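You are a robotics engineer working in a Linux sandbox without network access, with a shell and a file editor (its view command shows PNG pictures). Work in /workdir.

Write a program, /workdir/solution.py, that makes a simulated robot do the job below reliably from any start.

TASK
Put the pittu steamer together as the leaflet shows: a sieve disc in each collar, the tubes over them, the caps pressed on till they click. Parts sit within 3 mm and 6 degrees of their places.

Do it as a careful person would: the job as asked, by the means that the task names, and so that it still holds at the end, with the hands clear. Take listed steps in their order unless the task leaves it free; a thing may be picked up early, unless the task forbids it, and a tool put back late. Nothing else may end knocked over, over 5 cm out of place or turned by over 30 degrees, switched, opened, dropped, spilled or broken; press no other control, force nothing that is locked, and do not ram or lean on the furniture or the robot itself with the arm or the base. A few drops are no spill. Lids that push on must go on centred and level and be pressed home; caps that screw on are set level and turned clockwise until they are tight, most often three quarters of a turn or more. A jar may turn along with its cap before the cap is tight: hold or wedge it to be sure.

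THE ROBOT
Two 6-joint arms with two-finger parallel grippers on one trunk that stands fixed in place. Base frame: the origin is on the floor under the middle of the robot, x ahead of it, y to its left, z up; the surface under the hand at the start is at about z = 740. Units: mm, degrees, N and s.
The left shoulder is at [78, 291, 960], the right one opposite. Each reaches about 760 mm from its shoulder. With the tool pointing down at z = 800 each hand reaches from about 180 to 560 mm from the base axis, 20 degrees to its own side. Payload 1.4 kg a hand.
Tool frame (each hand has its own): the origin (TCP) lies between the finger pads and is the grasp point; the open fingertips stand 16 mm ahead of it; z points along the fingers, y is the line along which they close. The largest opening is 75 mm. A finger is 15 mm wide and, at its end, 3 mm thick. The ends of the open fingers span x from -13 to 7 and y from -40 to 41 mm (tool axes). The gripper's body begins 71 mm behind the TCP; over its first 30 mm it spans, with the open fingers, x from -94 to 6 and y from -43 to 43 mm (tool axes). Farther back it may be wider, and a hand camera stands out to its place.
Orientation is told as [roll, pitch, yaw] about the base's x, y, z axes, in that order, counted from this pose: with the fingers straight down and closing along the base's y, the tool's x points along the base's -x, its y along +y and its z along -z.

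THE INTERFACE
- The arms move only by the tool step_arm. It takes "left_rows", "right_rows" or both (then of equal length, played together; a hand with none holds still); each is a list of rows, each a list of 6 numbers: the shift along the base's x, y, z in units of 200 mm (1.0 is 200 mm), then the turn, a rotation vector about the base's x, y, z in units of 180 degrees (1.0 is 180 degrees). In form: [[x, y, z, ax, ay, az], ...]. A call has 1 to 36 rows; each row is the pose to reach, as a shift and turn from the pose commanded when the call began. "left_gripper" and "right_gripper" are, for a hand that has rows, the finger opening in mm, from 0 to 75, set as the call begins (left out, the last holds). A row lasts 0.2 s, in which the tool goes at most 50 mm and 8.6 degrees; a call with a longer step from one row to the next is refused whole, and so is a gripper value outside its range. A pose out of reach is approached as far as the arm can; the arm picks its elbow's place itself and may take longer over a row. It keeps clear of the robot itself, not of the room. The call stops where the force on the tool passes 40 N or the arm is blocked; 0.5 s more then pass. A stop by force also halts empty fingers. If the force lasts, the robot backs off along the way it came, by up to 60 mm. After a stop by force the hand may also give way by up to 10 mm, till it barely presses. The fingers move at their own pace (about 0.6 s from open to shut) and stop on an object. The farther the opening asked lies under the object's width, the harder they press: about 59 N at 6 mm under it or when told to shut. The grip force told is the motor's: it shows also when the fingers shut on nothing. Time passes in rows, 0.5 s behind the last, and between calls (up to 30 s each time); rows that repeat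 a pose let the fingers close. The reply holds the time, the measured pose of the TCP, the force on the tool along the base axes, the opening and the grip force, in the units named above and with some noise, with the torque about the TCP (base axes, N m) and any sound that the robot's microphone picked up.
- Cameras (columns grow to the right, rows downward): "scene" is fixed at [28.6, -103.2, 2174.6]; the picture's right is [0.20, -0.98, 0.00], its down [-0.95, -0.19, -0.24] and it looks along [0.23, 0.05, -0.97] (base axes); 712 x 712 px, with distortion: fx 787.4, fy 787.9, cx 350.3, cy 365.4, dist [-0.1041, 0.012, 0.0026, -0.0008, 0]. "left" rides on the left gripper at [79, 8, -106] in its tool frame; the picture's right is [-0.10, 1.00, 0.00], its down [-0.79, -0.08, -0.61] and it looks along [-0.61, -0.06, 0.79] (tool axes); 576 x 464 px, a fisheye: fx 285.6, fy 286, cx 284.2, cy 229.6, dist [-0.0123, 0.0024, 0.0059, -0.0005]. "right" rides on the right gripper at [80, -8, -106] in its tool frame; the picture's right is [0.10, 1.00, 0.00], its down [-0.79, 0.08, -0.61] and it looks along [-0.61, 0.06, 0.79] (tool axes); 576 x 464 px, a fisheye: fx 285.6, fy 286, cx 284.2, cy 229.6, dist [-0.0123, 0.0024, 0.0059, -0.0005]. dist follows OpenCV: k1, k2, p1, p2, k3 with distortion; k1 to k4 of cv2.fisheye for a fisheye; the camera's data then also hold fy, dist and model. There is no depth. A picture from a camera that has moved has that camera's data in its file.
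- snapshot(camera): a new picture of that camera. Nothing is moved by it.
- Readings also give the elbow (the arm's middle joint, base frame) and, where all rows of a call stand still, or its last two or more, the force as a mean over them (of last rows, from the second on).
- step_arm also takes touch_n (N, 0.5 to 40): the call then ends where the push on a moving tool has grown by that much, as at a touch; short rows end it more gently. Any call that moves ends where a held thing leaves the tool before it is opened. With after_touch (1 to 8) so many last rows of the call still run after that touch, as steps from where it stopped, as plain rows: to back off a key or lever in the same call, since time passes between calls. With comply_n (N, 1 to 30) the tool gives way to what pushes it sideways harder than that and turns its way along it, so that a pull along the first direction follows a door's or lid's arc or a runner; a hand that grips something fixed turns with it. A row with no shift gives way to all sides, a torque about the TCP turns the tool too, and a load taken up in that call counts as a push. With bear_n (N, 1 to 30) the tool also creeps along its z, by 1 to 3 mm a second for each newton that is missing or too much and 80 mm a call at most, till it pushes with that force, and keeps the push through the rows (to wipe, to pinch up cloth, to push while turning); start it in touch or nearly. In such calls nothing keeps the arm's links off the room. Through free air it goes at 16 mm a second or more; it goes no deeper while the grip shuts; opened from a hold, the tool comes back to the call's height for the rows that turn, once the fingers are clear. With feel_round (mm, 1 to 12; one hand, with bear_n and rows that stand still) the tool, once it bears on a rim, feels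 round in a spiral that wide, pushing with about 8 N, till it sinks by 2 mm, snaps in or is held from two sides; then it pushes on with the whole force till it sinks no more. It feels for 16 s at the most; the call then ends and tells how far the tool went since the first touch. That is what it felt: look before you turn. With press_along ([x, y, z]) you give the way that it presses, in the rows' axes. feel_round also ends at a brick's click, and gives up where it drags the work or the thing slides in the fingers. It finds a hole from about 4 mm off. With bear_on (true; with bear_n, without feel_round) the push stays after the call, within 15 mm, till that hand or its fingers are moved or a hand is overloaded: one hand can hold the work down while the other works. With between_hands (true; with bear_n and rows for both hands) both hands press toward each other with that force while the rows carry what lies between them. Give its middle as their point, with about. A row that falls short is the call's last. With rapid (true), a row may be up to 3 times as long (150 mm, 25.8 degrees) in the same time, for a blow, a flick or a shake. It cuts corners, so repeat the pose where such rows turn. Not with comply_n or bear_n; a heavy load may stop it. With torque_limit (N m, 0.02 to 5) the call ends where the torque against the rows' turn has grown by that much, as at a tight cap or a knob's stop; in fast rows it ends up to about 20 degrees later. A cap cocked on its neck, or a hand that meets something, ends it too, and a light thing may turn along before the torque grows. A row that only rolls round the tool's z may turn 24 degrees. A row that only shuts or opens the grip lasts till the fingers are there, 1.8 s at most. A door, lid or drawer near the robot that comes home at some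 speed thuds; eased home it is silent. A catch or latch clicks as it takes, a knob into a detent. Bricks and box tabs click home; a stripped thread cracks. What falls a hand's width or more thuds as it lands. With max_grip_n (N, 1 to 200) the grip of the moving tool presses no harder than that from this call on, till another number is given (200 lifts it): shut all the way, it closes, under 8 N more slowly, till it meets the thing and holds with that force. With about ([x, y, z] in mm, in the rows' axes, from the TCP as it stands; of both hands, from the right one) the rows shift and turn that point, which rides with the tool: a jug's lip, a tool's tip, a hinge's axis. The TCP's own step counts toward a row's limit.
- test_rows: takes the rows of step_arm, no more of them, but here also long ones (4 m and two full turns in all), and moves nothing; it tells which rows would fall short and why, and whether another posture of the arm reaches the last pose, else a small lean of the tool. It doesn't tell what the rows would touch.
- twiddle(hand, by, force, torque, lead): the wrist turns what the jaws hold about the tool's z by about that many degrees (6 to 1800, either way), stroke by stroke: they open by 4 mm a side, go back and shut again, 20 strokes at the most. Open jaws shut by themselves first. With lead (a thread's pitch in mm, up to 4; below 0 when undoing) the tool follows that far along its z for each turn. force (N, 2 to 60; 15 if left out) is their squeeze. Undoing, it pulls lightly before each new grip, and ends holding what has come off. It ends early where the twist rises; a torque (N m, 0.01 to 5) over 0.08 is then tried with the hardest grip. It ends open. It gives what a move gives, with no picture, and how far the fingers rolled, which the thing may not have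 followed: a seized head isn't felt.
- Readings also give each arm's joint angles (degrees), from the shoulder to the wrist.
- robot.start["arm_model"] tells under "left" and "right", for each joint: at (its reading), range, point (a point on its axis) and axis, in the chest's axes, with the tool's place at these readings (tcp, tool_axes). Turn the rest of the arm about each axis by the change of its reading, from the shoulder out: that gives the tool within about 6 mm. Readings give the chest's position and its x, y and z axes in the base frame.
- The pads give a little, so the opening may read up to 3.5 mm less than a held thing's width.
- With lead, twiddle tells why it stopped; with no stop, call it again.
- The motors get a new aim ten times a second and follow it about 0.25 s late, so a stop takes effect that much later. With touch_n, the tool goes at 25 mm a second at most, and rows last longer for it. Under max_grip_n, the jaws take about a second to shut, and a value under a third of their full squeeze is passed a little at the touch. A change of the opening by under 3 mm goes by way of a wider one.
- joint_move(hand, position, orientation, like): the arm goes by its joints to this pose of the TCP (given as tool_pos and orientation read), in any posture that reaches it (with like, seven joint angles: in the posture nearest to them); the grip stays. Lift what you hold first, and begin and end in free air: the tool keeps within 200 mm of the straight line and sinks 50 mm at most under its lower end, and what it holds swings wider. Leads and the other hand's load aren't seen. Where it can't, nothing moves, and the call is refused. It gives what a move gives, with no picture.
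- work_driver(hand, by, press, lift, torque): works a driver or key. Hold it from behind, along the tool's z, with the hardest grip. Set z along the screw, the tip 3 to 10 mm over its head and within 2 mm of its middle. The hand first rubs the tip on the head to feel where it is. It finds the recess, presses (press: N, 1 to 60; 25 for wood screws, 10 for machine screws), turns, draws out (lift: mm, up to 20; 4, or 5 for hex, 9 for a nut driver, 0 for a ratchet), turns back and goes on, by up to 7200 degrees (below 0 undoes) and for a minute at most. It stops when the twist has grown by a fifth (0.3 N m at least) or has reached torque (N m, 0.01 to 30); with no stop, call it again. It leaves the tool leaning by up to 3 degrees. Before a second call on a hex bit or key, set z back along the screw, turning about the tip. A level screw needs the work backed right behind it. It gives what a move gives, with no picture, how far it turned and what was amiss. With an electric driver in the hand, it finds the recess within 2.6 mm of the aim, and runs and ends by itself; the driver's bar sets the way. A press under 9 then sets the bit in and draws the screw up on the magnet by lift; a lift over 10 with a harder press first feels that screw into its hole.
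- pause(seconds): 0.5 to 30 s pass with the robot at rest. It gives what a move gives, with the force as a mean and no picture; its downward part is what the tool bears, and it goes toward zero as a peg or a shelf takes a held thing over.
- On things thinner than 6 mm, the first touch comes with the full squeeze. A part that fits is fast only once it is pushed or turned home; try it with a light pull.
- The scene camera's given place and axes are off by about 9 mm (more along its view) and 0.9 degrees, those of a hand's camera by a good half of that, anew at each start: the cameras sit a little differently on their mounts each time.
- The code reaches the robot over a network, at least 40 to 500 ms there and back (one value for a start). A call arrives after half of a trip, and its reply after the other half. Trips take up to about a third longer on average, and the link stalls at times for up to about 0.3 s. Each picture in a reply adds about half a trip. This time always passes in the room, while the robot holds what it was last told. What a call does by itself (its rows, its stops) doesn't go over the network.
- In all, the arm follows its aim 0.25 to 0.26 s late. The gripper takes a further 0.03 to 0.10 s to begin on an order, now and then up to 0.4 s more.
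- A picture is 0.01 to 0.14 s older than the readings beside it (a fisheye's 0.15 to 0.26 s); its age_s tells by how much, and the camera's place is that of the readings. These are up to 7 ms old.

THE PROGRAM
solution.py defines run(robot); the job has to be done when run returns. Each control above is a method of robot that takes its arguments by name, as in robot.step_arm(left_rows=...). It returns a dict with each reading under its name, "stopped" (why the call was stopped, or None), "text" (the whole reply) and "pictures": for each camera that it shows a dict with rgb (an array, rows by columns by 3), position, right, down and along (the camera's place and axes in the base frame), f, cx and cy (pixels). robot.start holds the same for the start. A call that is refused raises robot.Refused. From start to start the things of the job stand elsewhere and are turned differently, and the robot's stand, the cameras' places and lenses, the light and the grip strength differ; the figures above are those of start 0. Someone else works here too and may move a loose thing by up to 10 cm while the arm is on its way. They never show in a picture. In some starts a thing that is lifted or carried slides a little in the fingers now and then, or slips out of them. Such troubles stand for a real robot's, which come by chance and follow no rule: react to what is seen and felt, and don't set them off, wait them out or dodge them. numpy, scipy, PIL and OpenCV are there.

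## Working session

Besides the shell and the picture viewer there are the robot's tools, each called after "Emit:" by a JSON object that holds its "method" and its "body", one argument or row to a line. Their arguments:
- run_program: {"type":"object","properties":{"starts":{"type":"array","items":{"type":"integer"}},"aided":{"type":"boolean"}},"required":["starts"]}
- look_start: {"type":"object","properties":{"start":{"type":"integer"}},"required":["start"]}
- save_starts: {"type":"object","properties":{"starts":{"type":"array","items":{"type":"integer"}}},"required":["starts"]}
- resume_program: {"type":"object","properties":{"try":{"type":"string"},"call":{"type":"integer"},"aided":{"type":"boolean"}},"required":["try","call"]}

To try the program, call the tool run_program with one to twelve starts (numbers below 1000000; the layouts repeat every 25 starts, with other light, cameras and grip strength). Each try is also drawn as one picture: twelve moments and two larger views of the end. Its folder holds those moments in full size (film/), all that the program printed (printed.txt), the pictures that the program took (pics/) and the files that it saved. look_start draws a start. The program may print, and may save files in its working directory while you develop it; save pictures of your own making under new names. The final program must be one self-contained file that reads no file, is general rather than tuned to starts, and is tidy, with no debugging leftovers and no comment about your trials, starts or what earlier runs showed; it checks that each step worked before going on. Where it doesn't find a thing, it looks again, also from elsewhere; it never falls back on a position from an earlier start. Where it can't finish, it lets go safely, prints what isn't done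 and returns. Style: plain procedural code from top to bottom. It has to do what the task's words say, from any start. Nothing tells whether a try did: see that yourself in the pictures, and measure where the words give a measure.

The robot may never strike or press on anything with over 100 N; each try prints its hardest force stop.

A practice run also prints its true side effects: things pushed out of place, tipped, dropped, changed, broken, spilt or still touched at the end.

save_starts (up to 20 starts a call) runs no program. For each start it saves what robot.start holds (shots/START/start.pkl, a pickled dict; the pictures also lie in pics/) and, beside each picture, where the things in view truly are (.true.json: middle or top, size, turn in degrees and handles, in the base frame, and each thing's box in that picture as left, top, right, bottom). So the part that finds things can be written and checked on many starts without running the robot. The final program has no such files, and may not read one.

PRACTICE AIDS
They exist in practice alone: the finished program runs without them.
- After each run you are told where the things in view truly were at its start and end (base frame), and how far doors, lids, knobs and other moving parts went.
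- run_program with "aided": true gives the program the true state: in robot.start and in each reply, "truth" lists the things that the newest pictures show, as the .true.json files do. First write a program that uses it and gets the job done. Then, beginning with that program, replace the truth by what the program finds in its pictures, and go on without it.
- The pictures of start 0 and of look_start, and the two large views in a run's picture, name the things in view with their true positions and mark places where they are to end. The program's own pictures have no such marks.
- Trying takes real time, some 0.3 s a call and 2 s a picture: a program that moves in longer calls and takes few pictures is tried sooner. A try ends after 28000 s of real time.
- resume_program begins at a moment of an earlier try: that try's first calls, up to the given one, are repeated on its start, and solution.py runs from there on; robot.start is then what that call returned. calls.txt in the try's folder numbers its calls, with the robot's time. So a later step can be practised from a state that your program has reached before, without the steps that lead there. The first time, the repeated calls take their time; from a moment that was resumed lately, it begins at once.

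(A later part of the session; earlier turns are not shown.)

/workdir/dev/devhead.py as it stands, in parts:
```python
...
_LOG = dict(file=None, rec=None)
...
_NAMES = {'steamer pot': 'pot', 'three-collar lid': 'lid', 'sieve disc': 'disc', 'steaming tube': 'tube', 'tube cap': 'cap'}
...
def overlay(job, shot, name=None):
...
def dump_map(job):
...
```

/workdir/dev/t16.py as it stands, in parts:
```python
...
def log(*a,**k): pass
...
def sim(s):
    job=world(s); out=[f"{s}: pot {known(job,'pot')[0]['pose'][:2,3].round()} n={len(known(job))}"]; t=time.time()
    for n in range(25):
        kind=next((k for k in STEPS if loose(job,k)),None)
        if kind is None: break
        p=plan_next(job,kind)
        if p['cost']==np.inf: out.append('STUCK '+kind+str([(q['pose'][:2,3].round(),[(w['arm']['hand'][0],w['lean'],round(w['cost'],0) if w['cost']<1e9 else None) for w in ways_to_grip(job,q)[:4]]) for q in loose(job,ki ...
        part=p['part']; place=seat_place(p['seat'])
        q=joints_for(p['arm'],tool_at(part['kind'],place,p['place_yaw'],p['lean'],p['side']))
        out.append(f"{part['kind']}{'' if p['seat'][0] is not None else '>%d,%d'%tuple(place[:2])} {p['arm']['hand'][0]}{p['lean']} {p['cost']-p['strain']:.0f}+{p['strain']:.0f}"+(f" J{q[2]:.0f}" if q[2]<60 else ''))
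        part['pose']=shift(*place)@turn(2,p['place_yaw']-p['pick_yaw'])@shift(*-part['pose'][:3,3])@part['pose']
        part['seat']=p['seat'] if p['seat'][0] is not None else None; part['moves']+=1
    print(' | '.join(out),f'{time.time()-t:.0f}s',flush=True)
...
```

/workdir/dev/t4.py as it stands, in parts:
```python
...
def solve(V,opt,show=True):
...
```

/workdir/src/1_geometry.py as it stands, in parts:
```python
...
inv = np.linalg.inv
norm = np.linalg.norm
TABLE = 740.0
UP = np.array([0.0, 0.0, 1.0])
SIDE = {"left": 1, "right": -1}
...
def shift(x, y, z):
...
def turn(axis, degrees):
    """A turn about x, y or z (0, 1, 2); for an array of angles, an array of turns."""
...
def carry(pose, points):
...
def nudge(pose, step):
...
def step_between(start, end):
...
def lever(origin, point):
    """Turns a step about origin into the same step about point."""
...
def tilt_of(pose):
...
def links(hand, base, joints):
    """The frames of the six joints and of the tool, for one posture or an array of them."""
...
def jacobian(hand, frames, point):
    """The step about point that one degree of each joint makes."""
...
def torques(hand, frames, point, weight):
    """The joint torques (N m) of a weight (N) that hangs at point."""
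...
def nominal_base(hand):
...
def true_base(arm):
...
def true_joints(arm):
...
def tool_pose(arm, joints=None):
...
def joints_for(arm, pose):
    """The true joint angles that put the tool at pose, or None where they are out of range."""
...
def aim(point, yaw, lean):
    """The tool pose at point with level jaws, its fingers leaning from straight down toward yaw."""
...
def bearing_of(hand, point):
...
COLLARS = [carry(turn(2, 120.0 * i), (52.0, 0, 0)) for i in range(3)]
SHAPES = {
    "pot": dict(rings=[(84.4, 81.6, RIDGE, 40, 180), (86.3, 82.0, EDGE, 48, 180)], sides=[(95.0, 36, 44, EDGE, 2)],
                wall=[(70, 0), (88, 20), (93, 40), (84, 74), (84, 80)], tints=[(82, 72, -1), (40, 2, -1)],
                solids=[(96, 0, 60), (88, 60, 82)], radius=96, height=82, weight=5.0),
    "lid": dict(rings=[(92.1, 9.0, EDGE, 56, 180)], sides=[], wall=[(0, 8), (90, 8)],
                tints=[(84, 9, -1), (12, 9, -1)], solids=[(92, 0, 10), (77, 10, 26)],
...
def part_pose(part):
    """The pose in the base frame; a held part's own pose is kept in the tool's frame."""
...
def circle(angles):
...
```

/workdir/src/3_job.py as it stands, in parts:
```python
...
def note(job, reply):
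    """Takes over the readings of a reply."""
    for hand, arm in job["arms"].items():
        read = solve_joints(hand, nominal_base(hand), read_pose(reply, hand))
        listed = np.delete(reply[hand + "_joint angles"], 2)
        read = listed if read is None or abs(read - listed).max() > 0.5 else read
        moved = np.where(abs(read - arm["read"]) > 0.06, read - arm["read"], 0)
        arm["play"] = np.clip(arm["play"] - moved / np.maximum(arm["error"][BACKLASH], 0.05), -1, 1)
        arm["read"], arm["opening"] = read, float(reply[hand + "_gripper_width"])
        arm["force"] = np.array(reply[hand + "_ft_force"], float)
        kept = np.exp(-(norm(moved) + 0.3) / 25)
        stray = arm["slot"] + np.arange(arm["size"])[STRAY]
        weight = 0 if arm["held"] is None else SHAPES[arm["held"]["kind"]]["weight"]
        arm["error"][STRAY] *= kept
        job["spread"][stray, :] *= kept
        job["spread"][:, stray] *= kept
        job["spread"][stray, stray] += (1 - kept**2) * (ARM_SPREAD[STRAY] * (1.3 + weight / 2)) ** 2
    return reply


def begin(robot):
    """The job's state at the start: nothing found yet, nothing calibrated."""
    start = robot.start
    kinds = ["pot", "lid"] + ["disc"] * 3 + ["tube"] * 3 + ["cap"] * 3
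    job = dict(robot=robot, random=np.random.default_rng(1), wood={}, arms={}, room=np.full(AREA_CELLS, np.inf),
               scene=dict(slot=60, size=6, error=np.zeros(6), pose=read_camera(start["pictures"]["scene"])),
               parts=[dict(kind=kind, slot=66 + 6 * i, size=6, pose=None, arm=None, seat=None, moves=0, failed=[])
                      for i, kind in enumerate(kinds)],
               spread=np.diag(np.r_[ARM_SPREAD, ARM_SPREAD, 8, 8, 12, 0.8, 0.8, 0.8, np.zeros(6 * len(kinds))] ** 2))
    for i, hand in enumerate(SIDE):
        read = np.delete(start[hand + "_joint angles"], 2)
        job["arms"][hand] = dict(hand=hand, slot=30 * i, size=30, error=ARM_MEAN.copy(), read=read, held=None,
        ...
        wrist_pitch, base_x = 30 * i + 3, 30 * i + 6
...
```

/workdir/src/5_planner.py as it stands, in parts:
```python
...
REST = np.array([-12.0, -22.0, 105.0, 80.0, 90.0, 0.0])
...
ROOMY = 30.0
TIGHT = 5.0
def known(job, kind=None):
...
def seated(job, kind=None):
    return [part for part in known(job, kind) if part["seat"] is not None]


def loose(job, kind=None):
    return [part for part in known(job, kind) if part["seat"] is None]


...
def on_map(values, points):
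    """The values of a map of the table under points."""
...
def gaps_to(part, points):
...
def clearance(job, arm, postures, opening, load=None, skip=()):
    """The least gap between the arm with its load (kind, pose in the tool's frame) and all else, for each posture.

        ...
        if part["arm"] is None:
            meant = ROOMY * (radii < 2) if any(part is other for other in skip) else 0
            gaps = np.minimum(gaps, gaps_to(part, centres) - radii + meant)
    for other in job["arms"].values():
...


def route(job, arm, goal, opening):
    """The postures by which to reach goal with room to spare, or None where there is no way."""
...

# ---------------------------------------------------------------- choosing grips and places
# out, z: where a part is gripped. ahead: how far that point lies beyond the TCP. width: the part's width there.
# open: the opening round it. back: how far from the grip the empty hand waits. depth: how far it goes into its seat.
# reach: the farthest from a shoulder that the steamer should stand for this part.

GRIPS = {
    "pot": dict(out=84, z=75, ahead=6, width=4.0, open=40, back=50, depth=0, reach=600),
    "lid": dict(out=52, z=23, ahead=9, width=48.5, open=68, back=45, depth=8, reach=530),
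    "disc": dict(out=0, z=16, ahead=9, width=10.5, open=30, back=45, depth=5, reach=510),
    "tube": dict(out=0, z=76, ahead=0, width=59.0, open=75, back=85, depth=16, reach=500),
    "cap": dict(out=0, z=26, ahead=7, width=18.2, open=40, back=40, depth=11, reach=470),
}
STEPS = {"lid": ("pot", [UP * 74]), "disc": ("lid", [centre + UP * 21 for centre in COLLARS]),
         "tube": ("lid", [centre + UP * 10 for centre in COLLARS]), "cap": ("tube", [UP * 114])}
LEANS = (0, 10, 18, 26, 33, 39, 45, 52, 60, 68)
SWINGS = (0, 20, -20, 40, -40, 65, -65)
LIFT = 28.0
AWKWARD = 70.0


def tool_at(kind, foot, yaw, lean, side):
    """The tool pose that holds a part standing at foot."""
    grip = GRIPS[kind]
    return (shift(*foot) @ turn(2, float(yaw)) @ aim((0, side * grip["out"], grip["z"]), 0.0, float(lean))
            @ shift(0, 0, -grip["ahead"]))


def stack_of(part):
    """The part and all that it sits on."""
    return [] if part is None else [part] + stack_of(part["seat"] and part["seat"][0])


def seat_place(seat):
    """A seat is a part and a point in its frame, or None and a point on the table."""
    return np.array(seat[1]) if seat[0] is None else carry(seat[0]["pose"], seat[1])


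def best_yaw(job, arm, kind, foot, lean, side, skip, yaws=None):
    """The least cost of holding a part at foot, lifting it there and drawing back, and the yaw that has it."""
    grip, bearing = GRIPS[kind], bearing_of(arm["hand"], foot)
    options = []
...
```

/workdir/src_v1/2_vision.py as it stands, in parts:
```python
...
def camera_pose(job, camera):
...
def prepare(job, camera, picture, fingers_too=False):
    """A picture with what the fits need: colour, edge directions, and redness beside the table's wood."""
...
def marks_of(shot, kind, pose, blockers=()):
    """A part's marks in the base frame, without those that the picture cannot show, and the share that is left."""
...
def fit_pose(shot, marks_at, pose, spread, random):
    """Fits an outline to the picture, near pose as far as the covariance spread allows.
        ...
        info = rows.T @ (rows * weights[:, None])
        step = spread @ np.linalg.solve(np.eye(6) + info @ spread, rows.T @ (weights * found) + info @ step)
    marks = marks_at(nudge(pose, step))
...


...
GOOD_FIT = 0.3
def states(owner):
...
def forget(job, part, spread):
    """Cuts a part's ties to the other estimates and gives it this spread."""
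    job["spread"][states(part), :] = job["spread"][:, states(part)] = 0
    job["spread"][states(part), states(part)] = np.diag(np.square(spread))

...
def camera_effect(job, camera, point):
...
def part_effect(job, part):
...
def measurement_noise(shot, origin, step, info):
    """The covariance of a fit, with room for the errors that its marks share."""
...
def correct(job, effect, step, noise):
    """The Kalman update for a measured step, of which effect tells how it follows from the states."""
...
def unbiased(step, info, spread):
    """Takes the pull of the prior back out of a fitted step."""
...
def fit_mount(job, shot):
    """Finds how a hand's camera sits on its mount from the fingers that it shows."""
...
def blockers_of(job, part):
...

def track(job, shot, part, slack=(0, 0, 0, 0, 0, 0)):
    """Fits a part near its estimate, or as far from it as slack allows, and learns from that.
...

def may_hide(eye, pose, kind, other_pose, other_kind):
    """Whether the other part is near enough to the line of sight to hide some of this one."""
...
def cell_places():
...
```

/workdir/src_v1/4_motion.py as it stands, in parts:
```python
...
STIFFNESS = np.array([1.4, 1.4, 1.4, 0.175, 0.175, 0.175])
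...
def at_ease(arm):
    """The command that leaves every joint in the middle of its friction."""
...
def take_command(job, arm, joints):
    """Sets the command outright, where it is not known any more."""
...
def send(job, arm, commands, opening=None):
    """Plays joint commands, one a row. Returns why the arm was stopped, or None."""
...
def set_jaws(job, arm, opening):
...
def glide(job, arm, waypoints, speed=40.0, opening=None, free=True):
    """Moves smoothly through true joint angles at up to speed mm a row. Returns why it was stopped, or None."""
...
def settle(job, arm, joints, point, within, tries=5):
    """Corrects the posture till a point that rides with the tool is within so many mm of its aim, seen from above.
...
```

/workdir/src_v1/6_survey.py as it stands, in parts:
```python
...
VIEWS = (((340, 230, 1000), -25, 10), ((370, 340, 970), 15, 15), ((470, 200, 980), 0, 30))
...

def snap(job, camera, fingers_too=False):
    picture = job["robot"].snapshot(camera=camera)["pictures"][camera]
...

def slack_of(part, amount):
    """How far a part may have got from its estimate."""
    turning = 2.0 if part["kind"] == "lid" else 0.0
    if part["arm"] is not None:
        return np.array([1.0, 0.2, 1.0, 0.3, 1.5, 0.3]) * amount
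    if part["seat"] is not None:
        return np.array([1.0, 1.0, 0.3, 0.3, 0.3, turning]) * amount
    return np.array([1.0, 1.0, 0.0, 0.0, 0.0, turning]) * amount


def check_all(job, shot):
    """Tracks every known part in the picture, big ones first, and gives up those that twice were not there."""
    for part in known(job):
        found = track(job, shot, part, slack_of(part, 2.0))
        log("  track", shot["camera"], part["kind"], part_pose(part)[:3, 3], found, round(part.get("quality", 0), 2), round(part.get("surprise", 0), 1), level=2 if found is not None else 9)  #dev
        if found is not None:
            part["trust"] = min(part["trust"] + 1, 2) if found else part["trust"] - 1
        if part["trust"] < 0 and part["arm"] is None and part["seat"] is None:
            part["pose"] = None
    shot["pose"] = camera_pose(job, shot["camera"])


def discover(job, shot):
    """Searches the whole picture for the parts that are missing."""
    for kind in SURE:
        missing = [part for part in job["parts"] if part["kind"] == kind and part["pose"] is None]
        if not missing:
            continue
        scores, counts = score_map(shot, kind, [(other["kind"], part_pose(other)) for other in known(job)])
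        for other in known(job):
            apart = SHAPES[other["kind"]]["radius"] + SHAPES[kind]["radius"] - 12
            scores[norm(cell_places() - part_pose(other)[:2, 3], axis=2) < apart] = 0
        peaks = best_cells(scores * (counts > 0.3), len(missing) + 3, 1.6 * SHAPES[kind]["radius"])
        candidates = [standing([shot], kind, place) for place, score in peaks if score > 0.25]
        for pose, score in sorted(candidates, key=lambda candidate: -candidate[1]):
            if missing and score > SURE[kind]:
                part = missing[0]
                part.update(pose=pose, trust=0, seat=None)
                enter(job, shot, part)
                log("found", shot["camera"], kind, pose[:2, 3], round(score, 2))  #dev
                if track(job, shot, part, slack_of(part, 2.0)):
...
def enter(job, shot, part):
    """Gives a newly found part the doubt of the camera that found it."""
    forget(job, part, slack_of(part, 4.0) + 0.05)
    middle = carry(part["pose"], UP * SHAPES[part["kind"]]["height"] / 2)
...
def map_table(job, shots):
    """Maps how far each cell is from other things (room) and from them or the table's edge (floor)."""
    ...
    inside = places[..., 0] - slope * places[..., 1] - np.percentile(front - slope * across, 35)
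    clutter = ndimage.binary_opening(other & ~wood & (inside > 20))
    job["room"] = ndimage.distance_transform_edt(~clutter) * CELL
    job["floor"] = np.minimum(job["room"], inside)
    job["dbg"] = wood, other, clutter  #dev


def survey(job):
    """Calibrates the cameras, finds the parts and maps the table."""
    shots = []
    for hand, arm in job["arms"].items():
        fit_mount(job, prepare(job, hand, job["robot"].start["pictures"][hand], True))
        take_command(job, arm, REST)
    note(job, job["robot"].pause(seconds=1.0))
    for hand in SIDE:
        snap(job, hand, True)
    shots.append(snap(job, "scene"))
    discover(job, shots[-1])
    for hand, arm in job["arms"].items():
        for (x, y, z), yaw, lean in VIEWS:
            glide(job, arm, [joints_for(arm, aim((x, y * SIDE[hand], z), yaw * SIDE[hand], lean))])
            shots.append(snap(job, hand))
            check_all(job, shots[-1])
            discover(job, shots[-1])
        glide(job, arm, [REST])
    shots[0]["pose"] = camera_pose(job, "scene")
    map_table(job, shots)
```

```bash
cd /workdir && python - <<'E'
p='src/5_planner.py'; s=open(p).read()
s=s[:s.index("# ---------------------------------------------------------------- choosing grips")]
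s=s.replace('''if part["seat"] is not None]''','''if part["done"]]''').replace('''if part["seat"] is None]''','''if not part["done"]]''')
s=s.replace('''            meant = ROOMY * (radii < 2) if any(part is other for other in skip) else 0
            gaps = np.minimum(gaps, gaps_to(part, centres) - radii + meant)''','''            gaps = np.minimum(gaps, gaps_to(part, centres) - radii + ROOMY * (radii < 2) * (part in skip))''')
s+='''# ---------------------------------------------------------------- choosing grips and places
# A grip: at is the point of the part that is gripped, ahead how far that lies beyond the TCP, width the part's width
# there, open the opening round it, back how far from it the empty hand waits, leans how the fingers may lean.
# A step: the part goes on a part of another kind, at one of points, depth deep, best within reach of a shoulder.

STEEP, FLAT = (0, 10, 18, 26, 33, 39, 45, 52), (60, 68, 75, 82)
GRIPS = [
    dict(kind="pot", at=(0, 84, 75), ahead=6, width=4.0, open=40, back=50, leans=STEEP),
    dict(kind="pot", at=(0, -84, 75), ahead=6, width=4.0, open=40, back=50, leans=STEEP),
    dict(kind="lid", at=(0, 52, 23), ahead=9, width=48.5, open=68, back=45, leans=STEEP),
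    dict(kind="lid", at=(0, -52, 23), ahead=9, width=48.5, open=68, back=45, leans=STEEP),
    dict(kind="disc", at=(0, 0, 16), ahead=9, width=10.5, open=30, back=45, leans=STEEP),
    dict(kind="tube", at=(0, 0, 76), ahead=0, width=59.0, open=75, back=85, leans=STEEP),
    dict(kind="tube", at=(0, 0, 108), ahead=0, width=53.0, open=75, back=60, leans=FLAT),
    dict(kind="cap", at=(0, 0, 26), ahead=7, width=18.2, open=40, back=40, leans=STEEP),
]
STEPS = {
    "lid": dict(on="pot", points=[UP * 74], depth=8, reach=520),
    "disc": dict(on="lid", points=[centre + UP * 21 for centre in COLLARS], depth=5, reach=505),
    "tube": dict(on="lid", points=[centre + UP * 10 for centre in COLLARS], depth=16, reach=485),
    "cap": dict(on="tube", points=[UP * 114], depth=11, reach=455),
}
SWINGS = (0, 20, -20, 40, -40, 65, -65)
LIFT = 40.0
AWKWARD = 70.0
NO_PLAN = dict(cost=np.inf)


def tool_at(grip, foot, yaw, lean):
    """The tool pose that holds a part standing at foot."""
    return shift(*foot) @ turn(2, float(yaw)) @ aim(grip["at"], 0.0, float(lean)) @ shift(0, 0, -grip["ahead"])


def stack_of(part):
    """The part and all that it sits on."""
    return [] if part is None else [part] + stack_of(part["seat"] and part["seat"][0])


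def seat_place(seat):
    """A seat is a part and a point in its frame, or None and a point on the table."""
    return np.array(seat[1]) if seat[0] is None else carry(seat[0]["pose"], seat[1])


def best_yaw(job, arm, grip, foot, lean, skip, yaws=None):
    """The least cost of holding a part at foot, lifting it there and drawing back, and the yaw that has it."""
    bearing, options = bearing_of(arm["hand"], foot), []
    for yaw in bearing + np.array(SWINGS) if yaws is None else yaws:
        pose, swing = tool_at(grip, foot, yaw, lean), abs((yaw - bearing + 180) % 360 - 180)
        ways = pose, shift(0, 0, LIFT) @ pose, pose @ shift(0, 0, -grip["back"] / 2), pose @ shift(0, 0, -grip["back"])
        postures = [joints_for(arm, way) for way in ways if swing < 70]
        if postures and all(joints is not None for joints in postures):
            options.append((yaw, swing, postures))
    if not options:
        return np.inf, None
    yaws, swings, postures = map(np.array, zip(*options))
    load = grip["kind"], inv(tool_at(grip, (0, 0, 0), 0, lean))
    laden = clearance(job, arm, postures[:, :2].reshape(-1, 6), grip["open"], load, skip)
    empty = clearance(job, arm, postures[:, 2:].reshape(-1, 6), grip["open"], None, skip)
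    gaps = np.minimum(laden, empty).reshape(-1, 2).min(1)
    costs = (0.15 * swings + 0.3 * abs(lean - 20) + np.maximum(62 - postures[..., 2].min(1), 0) ** 2 / 40
             + np.maximum(ROOMY - gaps, 0) ** 2 / 20 + np.where(gaps < TIGHT, np.inf, 0))
    return costs.min(), yaws[costs.argmin()]


def ways_to_grip(job, part):
    """Each way to grip a part, with its cost. The lid is gripped by a collar, across the line to its middle."""
    if part["arm"] is not None:
        return [dict(part["arm"]["plan"], cost=0.0)]
    ways, heading = [], np.degrees(np.arctan2(part["pose"][1, 0], part["pose"][0, 0]))
    for arm in job["arms"].values():
        for grip in (grip for grip in GRIPS if grip["kind"] == part["kind"]):
            for lean in grip["leans"]:
                yaws = heading - 90 * np.sign(grip["at"][1]) + np.array([0, 120, 240]) if part["kind"] == "lid" else None
                cost, yaw = best_yaw(job, arm, grip, part["pose"][:3, 3], lean, stack_of(part), yaws)
                cost += 15 * part["failed"].count((arm["hand"], lean)) + 5 * len(part["failed"])
                ways.append(dict(cost=cost, part=part, arm=arm, grip=grip, lean=lean, pick_yaw=yaw))
    return sorted(ways, key=lambda way: way["cost"])


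def plan_move(job, part, seats):
    """The cheapest way to bring part to one of seats, a list of (seat, its own cost), in one go."""
    best = NO_PLAN
    for way in ways_to_grip(job, part):
        for seat, extra in seats:
            if way["cost"] + extra < best["cost"]:
                strain, yaw = best_yaw(job, way["arm"], way["grip"], seat_place(seat), way["lean"],
                                       [part] + stack_of(seat[0]) + seated(job, "disc"))
                if way["cost"] + extra + strain < best["cost"]:
                    best = dict(way, cost=way["cost"] + extra + strain, strain=strain, seat=seat, place_yaw=yaw)
    return best


def cheapest(plans):
    return min([NO_PLAN, *plans], key=lambda plan: plan["cost"])


def shoulder_near(part):
    return nominal_base("left" if part_pose(part)[1, 3] > 0 else "right")[:2, 3]


def free_seats(job, kind):
    """The seats that still wait for this kind of part; those farthest from the arm cost least."""
    taken = [seat_place(part["seat"]) for part in seated(job, kind)]
    seats = [(parent, point) for parent in known(job, STEPS[kind]["on"]) for point in STEPS[kind]["points"]
             if all(norm(seat_place((parent, point)) - place) > 10 for place in taken)]
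    shoulder = np.mean([shoulder_near(part) for part in loose(job, kind)], axis=0)
    spans = [norm(seat_place(seat)[:2] - shoulder) for seat in seats]
    return [(seat, (max(spans) - span) * (0.6 if kind == "tube" else 0.1)) for seat, span in zip(seats, spans)]


def gap_beside(part, places, radius):
    """The gap on the table between a part and something of this radius at one or many places."""
    return norm(places - part_pose(part)[:2, 3], axis=-1) - SHAPES[part["kind"]]["radius"] - radius


def choose_site(job, pot):
    """Where to build: in easy reach of the arms, with the fewest things to move first."""
    sites = np.vstack([pot["pose"][:2, 3], cell_places()[::2, ::2].reshape(-1, 2)])
    costs = np.where((on_map(job["floor"], sites) < 115) | (sites[:, 0] < 395), np.inf, 45.0)
    costs[0] = 0
    for part in loose(job):
        if part is not pot:
            beyond = np.maximum(norm(sites - shoulder_near(part), axis=1) - STEPS[part["kind"]]["reach"], 0)
            costs += beyond**2 / (150 if part["kind"] == "lid" else 450)
            costs[1:] += (gap_beside(part, sites[1:], 96) < 12) * (300 if part["kind"] == "lid" else 22)
    return sites[costs.argmin()]


def plan_aside(job, part, site):
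    """A move of the part to a spot on the table with room round it, in easy reach and out of the steamer's way."""
    spots, radius, seats = cell_places()[::5, ::5].reshape(-1, 2), SHAPES[part["kind"]]["radius"], []
    room = np.min([on_map(job["floor"], spots) - radius, norm(spots - site, axis=1) - 130 - radius]
                  + [gap_beside(other, spots, radius) for other in known(job) if other["arm"] is None], axis=0)
    for hand in SIDE:
        shoulder = nominal_base(hand)[:2, 3]
        costs = (abs(norm(spots - shoulder, axis=1) - 430) / 10 + np.maximum(60 - room, 0) ** 2 / 60
                 + abs(spots[:, 1] - shoulder[1]) / 60 + np.maximum(norm(site - shoulder) - 450, 0) / 5)
        costs[room < 15] = np.inf
        for _ in range(6):
            best = costs.argmin()
            seats.append(((None, np.r_[spots[best], TABLE]), costs[best]))
            costs[norm(spots - spots[best], axis=1) < 55] = np.inf
    return plan_move(job, part, seats)


def plan_site(job, pot):
    """The next move toward having the pot in easy reach, if one is needed and can be made."""
    site = choose_site(job, pot)
    if pot["moves"] > 0 or len(pot["failed"]) > 2 or norm(site - pot["pose"][:2, 3]) < 1:
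        return NO_PLAN
    in_the_way = [part for part in loose(job) if part is not pot and gap_beside(part, site, 96) < 12]
    if in_the_way:
        return cheapest(plan_aside(job, part, site) for part in in_the_way)
    return plan_move(job, pot, [((None, np.r_[site, TABLE]), 0)])


def plan_next(job, kind):
    """The next move toward seating a part of this kind: bringing things nearer, making room, or the part itself."""
    pot, parts = known(job, "pot")[0], loose(job, kind)
    site = part_pose(pot)[:2, 3]
    for arm in job["arms"].values():
        if arm["held"] is not None:
            again = arm["held"] in parts and (arm["hand"], arm["plan"]["lean"]) not in arm["held"]["failed"]
            plan = plan_move(job, arm["held"], free_seats(job, kind)) if again else NO_PLAN
            return plan if plan is not NO_PLAN else plan_aside(job, arm["held"], site)
    plan = plan_site(job, pot) if kind == "lid" and parts[0]["seat"] is None else NO_PLAN
    if plan is NO_PLAN:
        plan = cheapest(plan_move(job, part, free_seats(job, kind)) for part in parts)
    if plan is NO_PLAN or plan["strain"] > AWKWARD:
        relay = cheapest(plan_aside(job, part, site) for part in parts if part["moves"] < 2)
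        plan = plan if relay is NO_PLAN else relay
    if plan is NO_PLAN:
        plan = cheapest(plan_aside(job, other, site) for other in loose(job) if other is not pot and other["moves"] < 2
                        and any(other is not part and gap_beside(part, other["pose"][:2, 3], 0) < 150 for part in parts))
    return plan
'''
open(p,'w').write(s)

p='src/3_job.py'; s=open(p).read()
s=s.replace("moves=0, failed=[])","done=False, moves=0, failed=[])")
s=s.replace('''    for hand, arm in job["arms"].items():
        read = solve''','''    job["clicked"] |= "snap" in str(reply.get("heard"))
    for hand, arm in job["arms"].items():
        read = solve''')
s=s.replace("wood={}, arms={},","wood={}, arms={}, clicked=False,")
open(p,'w').write(s)

p='src/2_vision.py'; s=open(p).read()
s=s.replace('''    """Cuts a part's ties to the other estimates and gives it this spread."""''','''    """Cuts a part's ties to the other estimates and gives it this covariance."""''')
s=s.replace("= np.diag(np.square(spread))","= spread")
a=s.index("def track("); b=s.index("def may_hide")
s=s[:a]+'''def locate(job, shot, part, slack):
    """Fits a part near its estimate, or as far from it as the covariance slack allows.

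    Returns the fit, False where the part is not there, or None where the picture cannot tell.
    """
    shot["pose"] = camera_pose(job, shot["camera"])
    pose = part_pose(part)
    origin, size = pose[:3, 3], SHAPES[part["kind"]]["radius"]
    blockers = [(kind, other) for kind, other in blockers_of(job, part)
                if may_hide(shot["pose"][:3, 3], pose, part["kind"], other, kind)]
    marks, share = marks_of(shot, part["kind"], pose, blockers)
    if share < 0.25 or len(marks) < 18 or size * shot["lens"]["f"] / norm(origin - shot["pose"][:3, 3]) < 7:
        return None
    effect = part_effect(job, part) - camera_effect(job, shot["camera"], origin)
    expected = effect @ job["spread"] @ effect.T + np.eye(6) * 1e-4
    own = effect[:, states(part)]
    spread = expected + own @ slack @ own.T + np.diag([0.4, 0.4, 0.4, 0.1, 0.1, 0.1]) ** 2
    step, info, quality = fit_pose(shot, lambda at: marks_of(shot, part["kind"], at, blockers)[0], pose, spread,
                                   job["random"])
    part["quality"] = quality  #dev
    if quality < GOOD_FIT:
        return False if share > 0.6 else None
    return dict(pose=nudge(pose, step), quality=quality, effect=effect, expected=expected, spread=spread,
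                step=unbiased(step, info, spread), noise=measurement_noise(shot, origin, step, info))


def track(job, shot, part, slack):
    """Locates a part and learns from that. A part that lies far from its estimate is taken to have moved."""
    fit = locate(job, shot, part, slack)
    if fit:
        surprise = fit["step"] @ np.linalg.solve(fit["expected"] + fit["noise"], fit["step"])
        part["surprise"] = surprise  #dev
        if surprise > 25:
            job["spread"][states(part), states(part)] += slack
            surprise = fit["step"] @ np.linalg.solve(fit["spread"] + fit["noise"], fit["step"])
        correct(job, fit["effect"], fit["step"], fit["noise"] * max(1.0, surprise / 12))
    return fit


'''+s[b:]
open(p,'w').write(s)

p='src/6_survey.py'; s=open(p).read()
a=s.index("def slack_of"); b=s.index("def discover")
s=s[:a]+'''def slack_of(part, amount):
    """The covariance of how far a part may have got from its estimate; a held one turns about the grip."""
    turning = 2.0 if part["kind"] == "lid" else 0.0
    if part["arm"] is not None:
        swing = lever(UP * part["arm"]["plan"]["grip"]["ahead"], part["pose"][:3, 3])
        rolling = 2.5 if part["kind"] == "pot" else 0.4
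        return swing @ np.diag([1.0, 0.3, 1.0, rolling, 1.2, 0.4]) ** 2 @ swing.T * amount**2
    if part["seat"] is None:
        return np.diag([1.0, 1.0, 0.0, 0.0, 0.0, turning]) ** 2 * amount**2
    if part["done"]:
        return np.diag([0.6, 0.6, 0.2, 0.3, 0.3, turning / 2]) ** 2 * amount**2
    return np.diag([1.0, 1.0, 1.5, 1.5, 1.5, turning]) ** 2 * amount**2


def check_all(job, shot, first=(), amount=1.5):
    """Tracks the parts in the picture, those in first at first and with amount of slack. Returns the total quality.

    A loose part that is missed more often than seen is given up.
    """
    covered = [part["seat"][0] for part in known(job, "lid") if part["seat"]] + seated(job, "disc")
    total = 0.0
    for part in [*first] + [part for part in known(job) if part not in first]:
        fit = None if part in covered else track(job, shot, part, slack_of(part, amount if part in first else 1.0))
        part["found"] = fit and True
        if fit is not None:
            part["trust"] = min(part["trust"] + 1, 2) if fit else part["trust"] - 1
            total += fit and fit["quality"]
        if part["trust"] < 0 and part["arm"] is None and not part["done"]:
            part["pose"] = None
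    shot["pose"] = camera_pose(job, shot["camera"])
    return total


def register(job, shot):
    """Tracks the parts while the camera's place is still in doubt: from several parts in turn, keeping the best."""
    owners = [job, job["scene"], *job["arms"].values(), *job["parts"]]
    before, trials = [dict(owner) for owner in owners], []
    for first in known(job)[:2] + known(job, "cap") + known(job, "disc")[:1] or [None]:
        job["spread"] = job["spread"].copy()
        total = check_all(job, shot, [first] if first else [])
        trials.append((total, [dict(owner) for owner in owners]))
        for owner, state in zip(owners, before):
            owner.update(state)
    log("  register", [round(t[0], 1) for t in trials])  #dev
    for owner, state in zip(owners, max(trials, key=lambda trial: trial[0])[1]):
        owner.update(state)
    shot["pose"] = camera_pose(job, shot["camera"])


def observe(job, camera, first=(), amount=1.5):
    """Takes a picture and tracks the parts in it."""
    shot = snap(job, camera)
    check_all(job, shot, first, amount)
    report(job, shot, first)  #dev
    return shot


'''+s[b:]
s=s.replace("forget(job, part, slack_of(part, 4.0) + 0.05)","forget(job, part, slack_of(part, 4.0) + np.eye(6) * 0.05**2)")
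s=s.replace('''    clutter = ndimage.binary_opening(other & ~wood & (inside > 20))
''','''    clutter = ndimage.binary_opening(other & ~wood & (inside > 20))
    blobs = ndimage.label(clutter)[0]
    clutter &= np.bincount(blobs.ravel())[blobs] > 40
''')
a=s.index("def survey")
s=s[:a]+'''def survey(job):
    """Calibrates the cameras, finds the parts and maps the table."""
    for hand, arm in job["arms"].items():
        fit_mount(job, prepare(job, hand, job["robot"].start["pictures"][hand], True))
        take_command(job, arm, REST)
    note(job, job["robot"].pause(seconds=1.0))
    for hand in SIDE:
        snap(job, hand, True)
    shots = [snap(job, "scene")]
    discover(job, shots[0])
    for hand, arm in job["arms"].items():
        for view in VIEWS:
            glide(job, arm, [joints_for(arm, view_pose(hand, view))])
            shots.append(snap(job, hand))
            (register if view is VIEWS[0] else check_all)(job, shots[-1])
            report(job, shots[-1], known(job))  #dev
            discover(job, shots[-1])
        glide(job, arm, [REST])
    shots[0]["pose"] = camera_pose(job, "scene")
    map_table(job, shots)
'''
s=s.replace('''def snap(job''','''def view_pose(hand, view):
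    (x, y, z), yaw, lean = view
    return aim((x, y * SIDE[hand], z), yaw * SIDE[hand], lean)


def snap(job''')
open(p,'w').write(s)
E
cat > src/7_handling.py <<'E'


# ---------------------------------------------------------------- picking and placing

SEARCH = np.vstack([np.zeros((2, 2)), 1.2 * circle(np.radians(144 * np.arange(5)))[:, :2],
                    2.4 * circle(np.radians(160 * np.arange(9)))[:, :2]])
SHOULDER = np.eye(6)[1]


def travel(job, arm, pose, opening=None):
    """Takes the tool to pose by a clear way. Returns whether it got there."""
    goal = joints_for(arm, pose)
    way = None if goal is None else route(job, arm, goal, max(arm["opening"], opening or 0))
    return way is not None and not glide(job, arm, way, opening=opening)


def slide(job, arm, poses, speed=15.0, free=True):
    """Moves the tool in straight lines through poses, as far as they are in reach. Returns whether all went well."""
    postures = [true_joints(arm)]
    for start, end in zip([tool_pose(arm), *poses], poses):
        step = step_between(start, end)
        shares = np.linspace(0, 1, int(norm(step[:3]) / 12) + 2)[1:]
        postures += [joints_for(arm, nudge(start, step * share)) for share in shares]
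    return not glide(job, arm, [joints for joints in postures if joints is not None], speed, free=free)


def take_hold(job, plan):
    """Notes that the part now rides in the fingers, which have drawn it to their middle."""
    arm, part = plan["arm"], plan["part"]
    pose = inv(tool_pose(arm)) @ part["pose"]
    pose[1, 3] = -plan["grip"]["at"][1]
    part.update(pose=pose, arm=arm, seat=None, done=False)
    arm.update(held=part, plan=plan)
    forget(job, part, slack_of(part, 1.5))


def put_in_seat(job, part, seat):
    """Notes that the part stands upright in seat, and ties its estimate to what it stands on."""
    parent, pose, effect = seat[0], part_pose(part), part_effect(job, part)
    foot = (*pose[:2, 3], TABLE) if parent is None else seat_place(seat)
    if part["arm"] is not None:
        part["arm"]["held"] = None
    part.update(pose=shift(*foot) @ turn(2, np.degrees(np.arctan2(pose[1, 0], pose[0, 0]))), arm=None,
                seat=parent and seat, done=parent is not None, trust=1)
    tie = np.eye(len(job["spread"]))
    if parent is None:
        tie[states(part)] = effect * np.array([[1], [1], [0], [0], [0], [0]])
    else:
        tie[states(part)] = lever(parent["pose"][:3, 3], part["pose"][:3, 3]) @ part_effect(job, parent)
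    job["spread"] = tie @ job["spread"] @ tie.T
    job["spread"][states(part), states(part)] += slack_of(part, 1.0 if parent else 2.0) + np.eye(6) * 1e-3


def still_held(job, arm, beside=()):
    """Checks the fingers and a picture for the held part, looking for the parts beside it too."""
    part = arm["held"]
    if part is None:
        return False
    for amount in (1.0, 4.0):
        if arm["opening"] > arm["plan"]["grip"]["width"] - 6:
            observe(job, arm["hand"], [part, *beside], amount)
            if part["found"] is not False:
                return True
    if arm["opening"] > max(arm["plan"]["grip"]["width"] - 6, 3):
        return True
    log("  LOST from the hand", part["kind"], arm["opening"])  #dev
    part.update(pose=None, arm=None)
    arm["held"] = None
    return False


def pick(job, plan):
    """Grips the part and lifts it. Returns whether it is in the hand."""
    arm, part, grip = plan["arm"], plan["part"], plan["grip"]
    hold = inv(part["pose"]) @ tool_at(grip, part["pose"][:3, 3], plan["pick_yaw"], plan["lean"])
    back = shift(0, 0, -grip["back"])
    if not travel(job, arm, part["pose"] @ hold @ back, grip["open"]):
        return False
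    part["trust"] = 0
    shot = observe(job, arm["hand"], [part], 3.0)
    if not part["found"]:
        discover(job, shot)
        return False
    if slide(job, arm, [part["pose"] @ hold @ back, part["pose"] @ hold]):
        observe(job, arm["hand"], [part], 1.0)
        joints = joints_for(arm, part["pose"] @ hold)
        if part["found"] is not False and joints is not None:
            settle(job, arm, joints, UP * grip["ahead"], 1.3)
            set_jaws(job, arm, 0)
    log("  gripped", arm["opening"], step_between(part["pose"] @ hold, tool_pose(arm)))  #dev
    if abs(arm["opening"] - grip["width"]) > 3.5:
        set_jaws(job, arm, grip["open"])
        slide(job, arm, [tool_pose(arm) @ back])
        return False
    take_hold(job, plan)
    slide(job, arm, [shift(0, 0, LIFT) @ tool_pose(arm)])
    return still_held(job, arm)


def tool_over(arm, place, yaw):
    """The tool pose, facing yaw, that has the held part upright at place."""
    back = inv(arm["held"]["pose"])
    return shift(*place) @ turn(2, yaw - np.degrees(np.arctan2(-back[0, 1], back[1, 1]))) @ back


def height_over(part, seat):
    return part_pose(part)[2, 3] - seat_place(seat)[2]


def landing(arm, joints, goal):
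    """Brings the held part to the height of goal by the shoulder alone.

    Returns that posture, the shift that is then left to goal, and the shift that a degree of each joint makes.
    """
    for _ in range(3):
        foot = (tool_pose(arm, joints) @ arm["held"]["pose"])[:3, 3]
        moves = jacobian(arm["hand"], links(arm["hand"], true_base(arm), joints), foot)[:3]
        joints = joints + SHOULDER * (goal[2] - foot[2]) / moves[2, 1]
    return joints, goal - foot, moves


def line_up(job, arm, goal, yaw):
    """Hovers the held part where the shoulder alone lowers it upright onto goal; the wrist makes the fine steps."""
    part, entry = arm["held"], joints_for(arm, tool_over(arm, goal, yaw))
    if entry is None:
        return False
    hover = landing(arm, entry, goal + UP * 8)[0]
    for attempt in range(14):
        now = true_joints(arm)
        landed, off, moves = landing(arm, now, goal)
        trim = np.zeros(6)
        trim[[1, 3, 4]] = np.linalg.solve(moves[:, [1, 3, 4]], off)
        tilt, trimmed_tilt = (tilt_of(tool_pose(arm, joints) @ part["pose"]) for joints in (landed, landed + trim))
        gap, within = part_pose(part)[2, 3] - goal[2], 0.55 + 0.03 * attempt
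        log("  line", attempt, off[:2], "gap", round(gap, 1), "tilt", round(tilt, 2), round(trimmed_tilt, 2), level=2)  #dev
        if 2 < gap < 15 and norm(off[:2]) < within and tilt < 1.2:
            break
        if 3 < gap < 15 and trimmed_tilt < 0.9 + 0.02 * attempt:
            joints = now + trim * (1 - SHOULDER) * (abs(trim) * norm(moves[:2], axis=0) > 0.6 * within)
        else:
            joints = np.where(abs(hover - now) > (0.08, 0.3, 0.15, 0.1, 0.1, 0.3), hover, now)
        if glide(job, arm, [joints]):
            return False
    return True


def find_seat(job, arm, seat, yaw):
    """Lowers the held part onto the rim of its seat, a little aside each time, till it goes in."""
    part = arm["held"]
    depth = STEPS[part["kind"]]["depth"]
    if not slide(job, arm, [tool_over(arm, seat_place(seat) + UP * (depth + 10), yaw)], 12):
        return False
    for offset in SEARCH:
        if not still_held(job, arm, [seat[0]]) or seat[0]["pose"] is None:
            return False
        goal = seat_place(seat) + (*offset, depth)
        if not line_up(job, arm, goal, yaw):
            return False
        if glide(job, arm, [landing(arm, true_joints(arm), goal - UP * 10)[0]], 4, free=False):
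            return False
        log("  tapped", offset, part_pose(part)[:3, 3] - seat_place(seat))  #dev
        if height_over(part, seat) < depth - 2.0:
            return True
        glide(job, arm, [landing(arm, true_joints(arm), goal + UP * 9)[0]], 6, free=False)
    return False


def push(job, arm, force):
    """Bears straight down on the held part with this force (N)."""
    frames = links(arm["hand"], nominal_base(arm["hand"]), arm["read"])
    middle = carry(frames[-1], UP * arm["plan"]["grip"]["ahead"])
    command = at_ease(arm) + torques(arm["hand"], frames, middle, force) / STIFFNESS
    send(job, arm, [*np.linspace(arm["command"], command, 4)[1:], command, command])


def press_home(job, arm, seat):
    """Lowers the held part all the way and presses on it, on a cap till it clicks. Returns whether it is home."""
    part = arm["held"]
    slide(job, arm, [shift(0, 0, -height_over(part, seat) - 3) @ tool_pose(arm)], 5, free=False)
    needs_click = part["kind"] == "cap" and seat[0] is not None
    for force in (6, 10, 14, 19, 25) if needs_click else (5, 9):
        push(job, arm, force)
        log("  pushed", force, part_pose(part)[:3, 3] - seat_place(seat), job["clicked"])  #dev
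        if job["clicked"] if needs_click else height_over(part, seat) < 2.5:
            break
    push(job, arm, 2)
    return job["clicked"] or not needs_click


def sits_right(job, shot, part):
    """Whether the picture shows the part in its seat; where not, its estimate becomes what the picture shows."""
    part["done"] = False
    fit = locate(job, shot, part, slack_of(part, 2.0))
    if fit:
        off = step_between(part["pose"], fit["pose"])
        log("  sits", off, round(fit["quality"], 2))  #dev
        if norm(off[:2]) > 3 or off[2] > 3.2 or norm(off[3:5]) > (2 if part["kind"] == "lid" else 4.5):
            part["pose"] = fit["pose"]
            job["spread"][states(part), states(part)] += slack_of(part, 0.7)
            return False
    return fit is not False


def place(job, plan):
    """Sets the held part in its seat and lets go. Returns whether it sits there."""
    arm, part, seat, yaw = plan["arm"], plan["part"], plan["seat"], plan["place_yaw"]
    parent, job["clicked"] = seat[0], False
    arrived = travel(job, arm, tool_over(arm, seat_place(seat) + UP * LIFT, yaw))
    if parent is not None and not parent["done"]:
        parent["trust"] = 0
    if not still_held(job, arm, stack_of(parent)[:1]) or not arrived or (parent and parent["pose"] is None):
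        return False
    if parent is None:
        slide(job, arm, [tool_over(arm, seat_place(seat) + UP * 8, yaw)], 12)
    if not ((parent is None or find_seat(job, arm, seat, yaw)) and press_home(job, arm, seat)):
        slide(job, arm, [shift(0, 0, LIFT) @ tool_pose(arm)])
        still_held(job, arm)
        return False
    put_in_seat(job, part, seat)
    set_jaws(job, arm, plan["grip"]["open"])
    slide(job, arm, [tool_pose(arm) @ shift(0, 0, -plan["grip"]["back"])])
    part["moves"] += 1
    if parent is None:
        observe(job, arm["hand"], [part], 3.0)
        return part["found"] is not False
    shot = observe(job, arm["hand"], [parent])
    part["done"] = sits_right(job, shot, part) or job["clicked"] or len(part["failed"]) > 3
    return part["done"]
E
cat > src/8_main.py <<'E'


# ---------------------------------------------------------------- the job

def park(job):
    for arm in job["arms"].values():
        if abs(true_joints(arm) - REST).max() > 8:
            travel(job, arm, tool_pose(arm, REST))


def missing(job):
    return [part for part in job["parts"] if part["pose"] is None]


def take_stock(job):
    """Clears the view, checks where everything stands, and looks for what is missing, from the hands too."""
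    park(job)
    discover(job, observe(job, "scene"))
    for hand, arm in job["arms"].items():
        for view in VIEWS:
            if missing(job) and arm["held"] is None:
                pose = shift(0, 0, 50 * len(seated(job, "tube")[:1])) @ view_pose(hand, view)
                if clearance(job, arm, joints_for(arm, pose)[None], 75)[0] > ROOMY and travel(job, arm, pose):
                    discover(job, observe(job, hand))
        park(job)


def run(robot):
    job = begin(robot)
    survey(job)
    dump_map(job)  #dev
    for _ in range(40):
        take_stock(job)
        kind = next((part["kind"] for part in job["parts"][1:] if not part["done"]), None)
        if kind is None or not known(job, "pot") or not loose(job, kind):
            break
        plan = plan_next(job, kind)
        log_plan(plan)  #dev
        if plan is NO_PLAN:
            break
        arm, part = plan["arm"], plan["part"]
        if not ((arm["held"] is part or pick(job, plan)) and place(job, plan)):
            log("FAILED", part["kind"])  #dev
            part["failed"].append((arm["hand"], plan["lean"]))
    park(job)
    undone = [part["kind"] for part in job["parts"][1:] if not part["done"]]
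    print("Not in place: " + ", ".join(undone) if undone else "The steamer is put together.")
E
cat >> dev/devhead.py <<'E'
def err_of(part):
    T = [t for t in (_LOG["rec"].truth or []) if _NAMES.get(t["name"]) == part["kind"]]
    if not T or part["pose"] is None: return ""
    m = carry(part_pose(part), UP * SHAPES[part["kind"]]["height"] / 2)
    t = min(T, key=lambda t: norm(m - t["centre"]))
    return " (%.0f %.0f %.0f t%d)" % (*(m - t["centre"]), t["tilt"])
def report(job, shot, first):
    out = []
    for p in [*first] + [p for p in known(job) if p not in first and p.get("found") is False]:
        if p["pose"] is None: out.append(p["kind"] + " LOST"); continue
        if p.get("found") is None: out.append(p["kind"] + " ?"); continue
        out.append(f"{p['kind']}{'*' if p['arm'] else ''}{'' if p['found'] else ' MISSED'} q{p['quality']:.2f} s{p.get('surprise', 0):.0f}" + (f" t{tilt_of(part_pose(p)):.1f}" if p['arm'] else "") + err_of(p))
    log("  look", shot["camera"][0], " | ".join(out))
    overlay(job, shot)
def log_plan(p):
    if p["cost"] == np.inf: log("PLAN none"); return
    log("PLAN", p["part"]["kind"], part_pose(p["part"])[:2, 3].round(), "->", seat_place(p["seat"]).round(), p["arm"]["hand"], "lean", p["lean"], "yaws", round(p["pick_yaw"]), round(p["place_yaw"]), "cost", round(p["cost"]), round(p["strain"]))
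E
python - <<'E'
s=open('/workdir/dev/t16.py').read()
s=s.replace("tool_at(part['kind'],place,p['place_yaw'],p['lean'],p['side'])","tool_at(p['grip'],place,p['place_yaw'],p['lean'])").replace("part['moves']+=1","part['moves']+=1; part['done']=part['seat'] is not None").replace("<-560)","<-590)")
open('/workdir/dev/t16.py','w').write(s)
E
./build.sh dev; cd dev; python t16.py | sort -n
```

```text
1679 solution.py
0: pot [484.  94.] n=11 | pot>446,10 l18 1+15 | lid l26 4+4 | disc l18 7+1 | disc r26 10+2 | disc r45 23+8 | tube r33 15+4 | tube r26 11+8 | tube r26 28+12 | cap r26 8+4 | cap r39 6+7 | cap l45 8+8 16s
1: pot [533. -38.] n=11 | pot>414,-54 r26 3+5 | lid l18 2+2 | disc l18 10+2 | disc l26 8+4 J60 | disc r18 12+1 | tube r18 6+1 | tube r18 12+14 | tube r45 15+10 | cap r26 2+2 | cap r26 2+2 | cap r18 1+1 12s
2: pot [543.   6.] n=11 | pot>406,-22 l26 5+14 | lid l18 4+1 | disc l26 8+2 | disc l18 6+1 | disc l26 8+2 | tube r18 6+6 J58 | tube r18 8+7 | tube r60 13+18 | cap r18 5+1 | cap l33 12+4 | cap r18 19+1 10s
3: pot [504. -51.] n=11 | pot>414,18 r18 2+8 | lid l18 6+1 | disc r18 6+1 | disc l18 6+1 | disc r26 25+2 | tube r26 11+5 | tube r18 6+7 | tube r26 11+12 | cap r26 9+2 | cap l45 9+8 | cap r26 11+2 14s
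4: pot [541. -10.] n=11 | cap>470,-430 r18 3+1 | pot>398,-38 r26 5+10 | lid l18 4+1 | disc l26 8+2 | disc l18 6+1 | disc l33 14+4 | tube r18 6+1 | tube r33 15+7 | tube r60 12+18 | cap r26 2+3 | cap r18 1+1 | cap r18 15+1 11s
5: pot [495. -75.] n=11 | pot>438,-46 r18 1+15 | lid l26 6+2 | disc r26 8+2 | disc l39 22+6 | disc l45 26+8 | tube r18 6+5 J60 | tube r26 11+10 | tube r39 16+9 | cap r33 4+4 | cap r26 2+2 | cap r18 1+1 13s
6: pot [540. -28.] n=11 | pot>454,-46 r26 5+7 | lid l26 6+2 | disc l26 12+2 | disc l33 10+4 | disc l39 13+6 | tube r26 11+2 | tube r26 14+12 | tube r39 16+9 | cap r33 4+4 | cap r26 2+4 | cap r18 1+1 12s
7: pot [618. -44.] n=11 | cap>450,-470 r18 16+1 | pot>486,-30 r33 11+6 | lid l33 7+4 | disc r26 13+2 | disc l26 8+3 | disc l18 6+1 | tube r33 15+5 | tube r45 15+11 | tube r82 20+25 | cap r26 11+2 | cap r33 10+4 | cap r39 6+8 12s
8: pot [512. -11.] n=11 | pot>398,-22 r26 2+8 | lid l18 3+1 | disc r18 6+1 | disc l18 6+1 | disc l18 9+1 | tube r18 6+1 | tube r26 11+16 | tube r45 15+8 | cap r26 2+2 | cap l33 6+4 | cap r18 13+1 12s
9: pot [609. -66.] n=11 | cap>550,-350 r18 13+1 | pot>462,-62 r33 7+15 | lid l26 7+3 | disc l26 12+4 | disc l18 15+1 | disc l39 16+6 | tube r26 11+2 | tube r45 16+15 | tube r60 14+15 | cap r26 5+3 | cap r33 4+4 | cap r18 1+1 11s
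10: pot [558.  19.] n=11 | cap>470,-450 r18 5+1 | disc>470,430 l18 19+6 | pot>430,-38 l26 6+8 | lid l18 3+1 | disc l18 10+2 | disc l26 8+5 J60 | disc l18 12+1 | tube r18 6+4 | tube r26 12+10 | tube r45 15+11 | cap r26 4+2 | cap r26 2+6 | cap r18 13+1 12s
11: pot [552.  19.] n=11 | tube>490,-330 r18 18+1 | pot>446,-30 l33 4+8 | lid l26 6+4 | disc l26 12+2 | disc l26 8+7 J56 | disc l18 9+1 | tube l26 11+2 | tube r18 6+8 | tube r18 6+12 | cap r26 8+2 | cap r45 8+8 | cap r45 11+8 10s
12: pot [465. -69.] n=11 | lid l26 6+4 J60 | disc r18 6+1 | disc r26 8+2 | disc l18 6+2 | tube r26 11+2 | tube r26 12+8 | tube r45 15+14 | cap r33 4+5 | cap r26 2+2 | cap r18 4+1 8s
13: pot [422. -32.] n=11 | lid l18 3+1 | disc l18 7+1 | disc r26 8+2 | disc l45 15+8 | tube r26 11+2 | tube r18 6+7 | tube r33 15+12 | cap r33 4+4 | cap r18 1+1 | cap r33 8+4 9s
14: pot [629.  14.] n=11 | cap>470,-470 r18 22+1 | pot>510,-30 l39 11+14 | lid l33 6+4 | disc r26 11+2 | disc l33 10+4 | disc l26 8+2 | tube r39 16+6 | tube r33 16+10 | tube r68 18+20 | cap r26 11+4 | cap r33 10+6 | cap r45 16+8 9s
15: pot [541.  59.] n=11 | cap>490,-350 r18 6+1 | pot>406,18 l26 2+9 | lid l18 3+1 | disc l18 6+1 | disc l18 6+1 | disc l18 6+1 | tube r26 11+2 | tube r26 11+14 | tube r45 15+9 | cap r33 4+4 | cap r33 4+4 | cap r33 14+4 9s
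16: pot [ 502. -120.] n=11 | disc>470,-430 r18 15+6 | pot>414,-46 r18 1+14 | lid l18 17+8 | disc r18 6+1 | disc l18 6+1 | disc l39 18+6 | tube r18 6+3 | tube r18 13+7 | tube r45 21+15 | cap r26 2+5 | cap r18 1+1 | cap r18 7+1 10s
17: pot [489. -82.] n=11 | pot>398,-70 r18 1+1 | lid l18 5+1 | disc l18 10+2 | disc l26 8+5 J60 | disc l18 6+1 | tube r18 6+1 | tube r18 6+18 | tube r45 15+9 | cap r18 2+1 | cap r18 1+2 | cap r18 1+1 8s
18: pot [625. -85.] n=11 | cap>410,-510 r26 14+2 | cap>490,370 l26 18+2 | disc>450,470 l18 19+6 | pot>446,-14 r33 8+4 | lid l18 3+1 | disc r26 8+2 | disc l18 6+1 | disc l18 6+1 | tube r26 11+3 | tube r26 12+11 | tube r68 16+17 | cap l26 8+2 | cap r33 4+6 | cap r18 1+1 13s
19: pot [ 553. -152.] n=11 | disc>450,-430 r26 13+8 | pot>430,-102 r26 2+14 | lid l26 3+4 | disc r26 8+2 | disc l18 11+1 | disc l39 21+6 | tube r18 7+1 | tube r33 16+13 | tube r60 12+14 | cap r26 2+2 | cap r18 11+1 | cap r39 6+6 13s
20: pot [597.  69.] n=11 | disc>470,-450 r18 15+6 | pot>462,-38 l26 8+7 | lid l26 6+4 | disc r26 8+2 | disc r18 6+1 | disc l18 6+1 | tube r26 11+3 | tube r45 15+15 | tube r60 26+15 | cap r33 4+6 | cap r18 7+1 | cap r33 4+4 11s
21: pot [555.  62.] n=11 | disc>490,-350 r18 9+6 | pot>406,2 l26 5+2 | lid l18 5+1 | disc r18 6+1 | disc l18 6+1 | disc l18 6+1 | tube r18 6+5 J59 | tube r26 14+14 | tube r60 19+12 | cap l18 5+1 | cap r33 4+4 | cap r18 4+1 11s
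22: pot [571. -41.] n=11 | disc>470,-430 r18 15+6 | pot>470,-46 r26 6+12 | lid l26 7+2 | disc r18 6+1 | disc l26 8+3 | disc l39 18+6 | tube r26 11+7 J58 | tube r39 16+9 | tube r82 28+25 | cap r26 8+2 | cap r18 10+3 | cap r39 11+6 12s
23: pot [515.  66.] n=11 | pot>454,10 l18 2+10 | lid l18 4+1 | disc r26 8+3 | disc l18 6+1 | disc l18 20+1 | tube r33 15+4 | tube r26 11+13 | tube r18 6+22 | cap r33 7+5 | cap r26 11+2 | cap r39 16+6 15s
24: pot [576. -57.] n=11 | disc>430,-510 r18 15+6 | pot>438,-14 r26 5+15 | lid l18 4+1 | disc r26 8+2 | disc l18 6+1 | disc l26 12+2 | tube r26 11+2 | tube r26 11+10 | tube r60 12+14 | cap r33 4+4 | cap r18 8+1 | cap r33 21+4 13s
```

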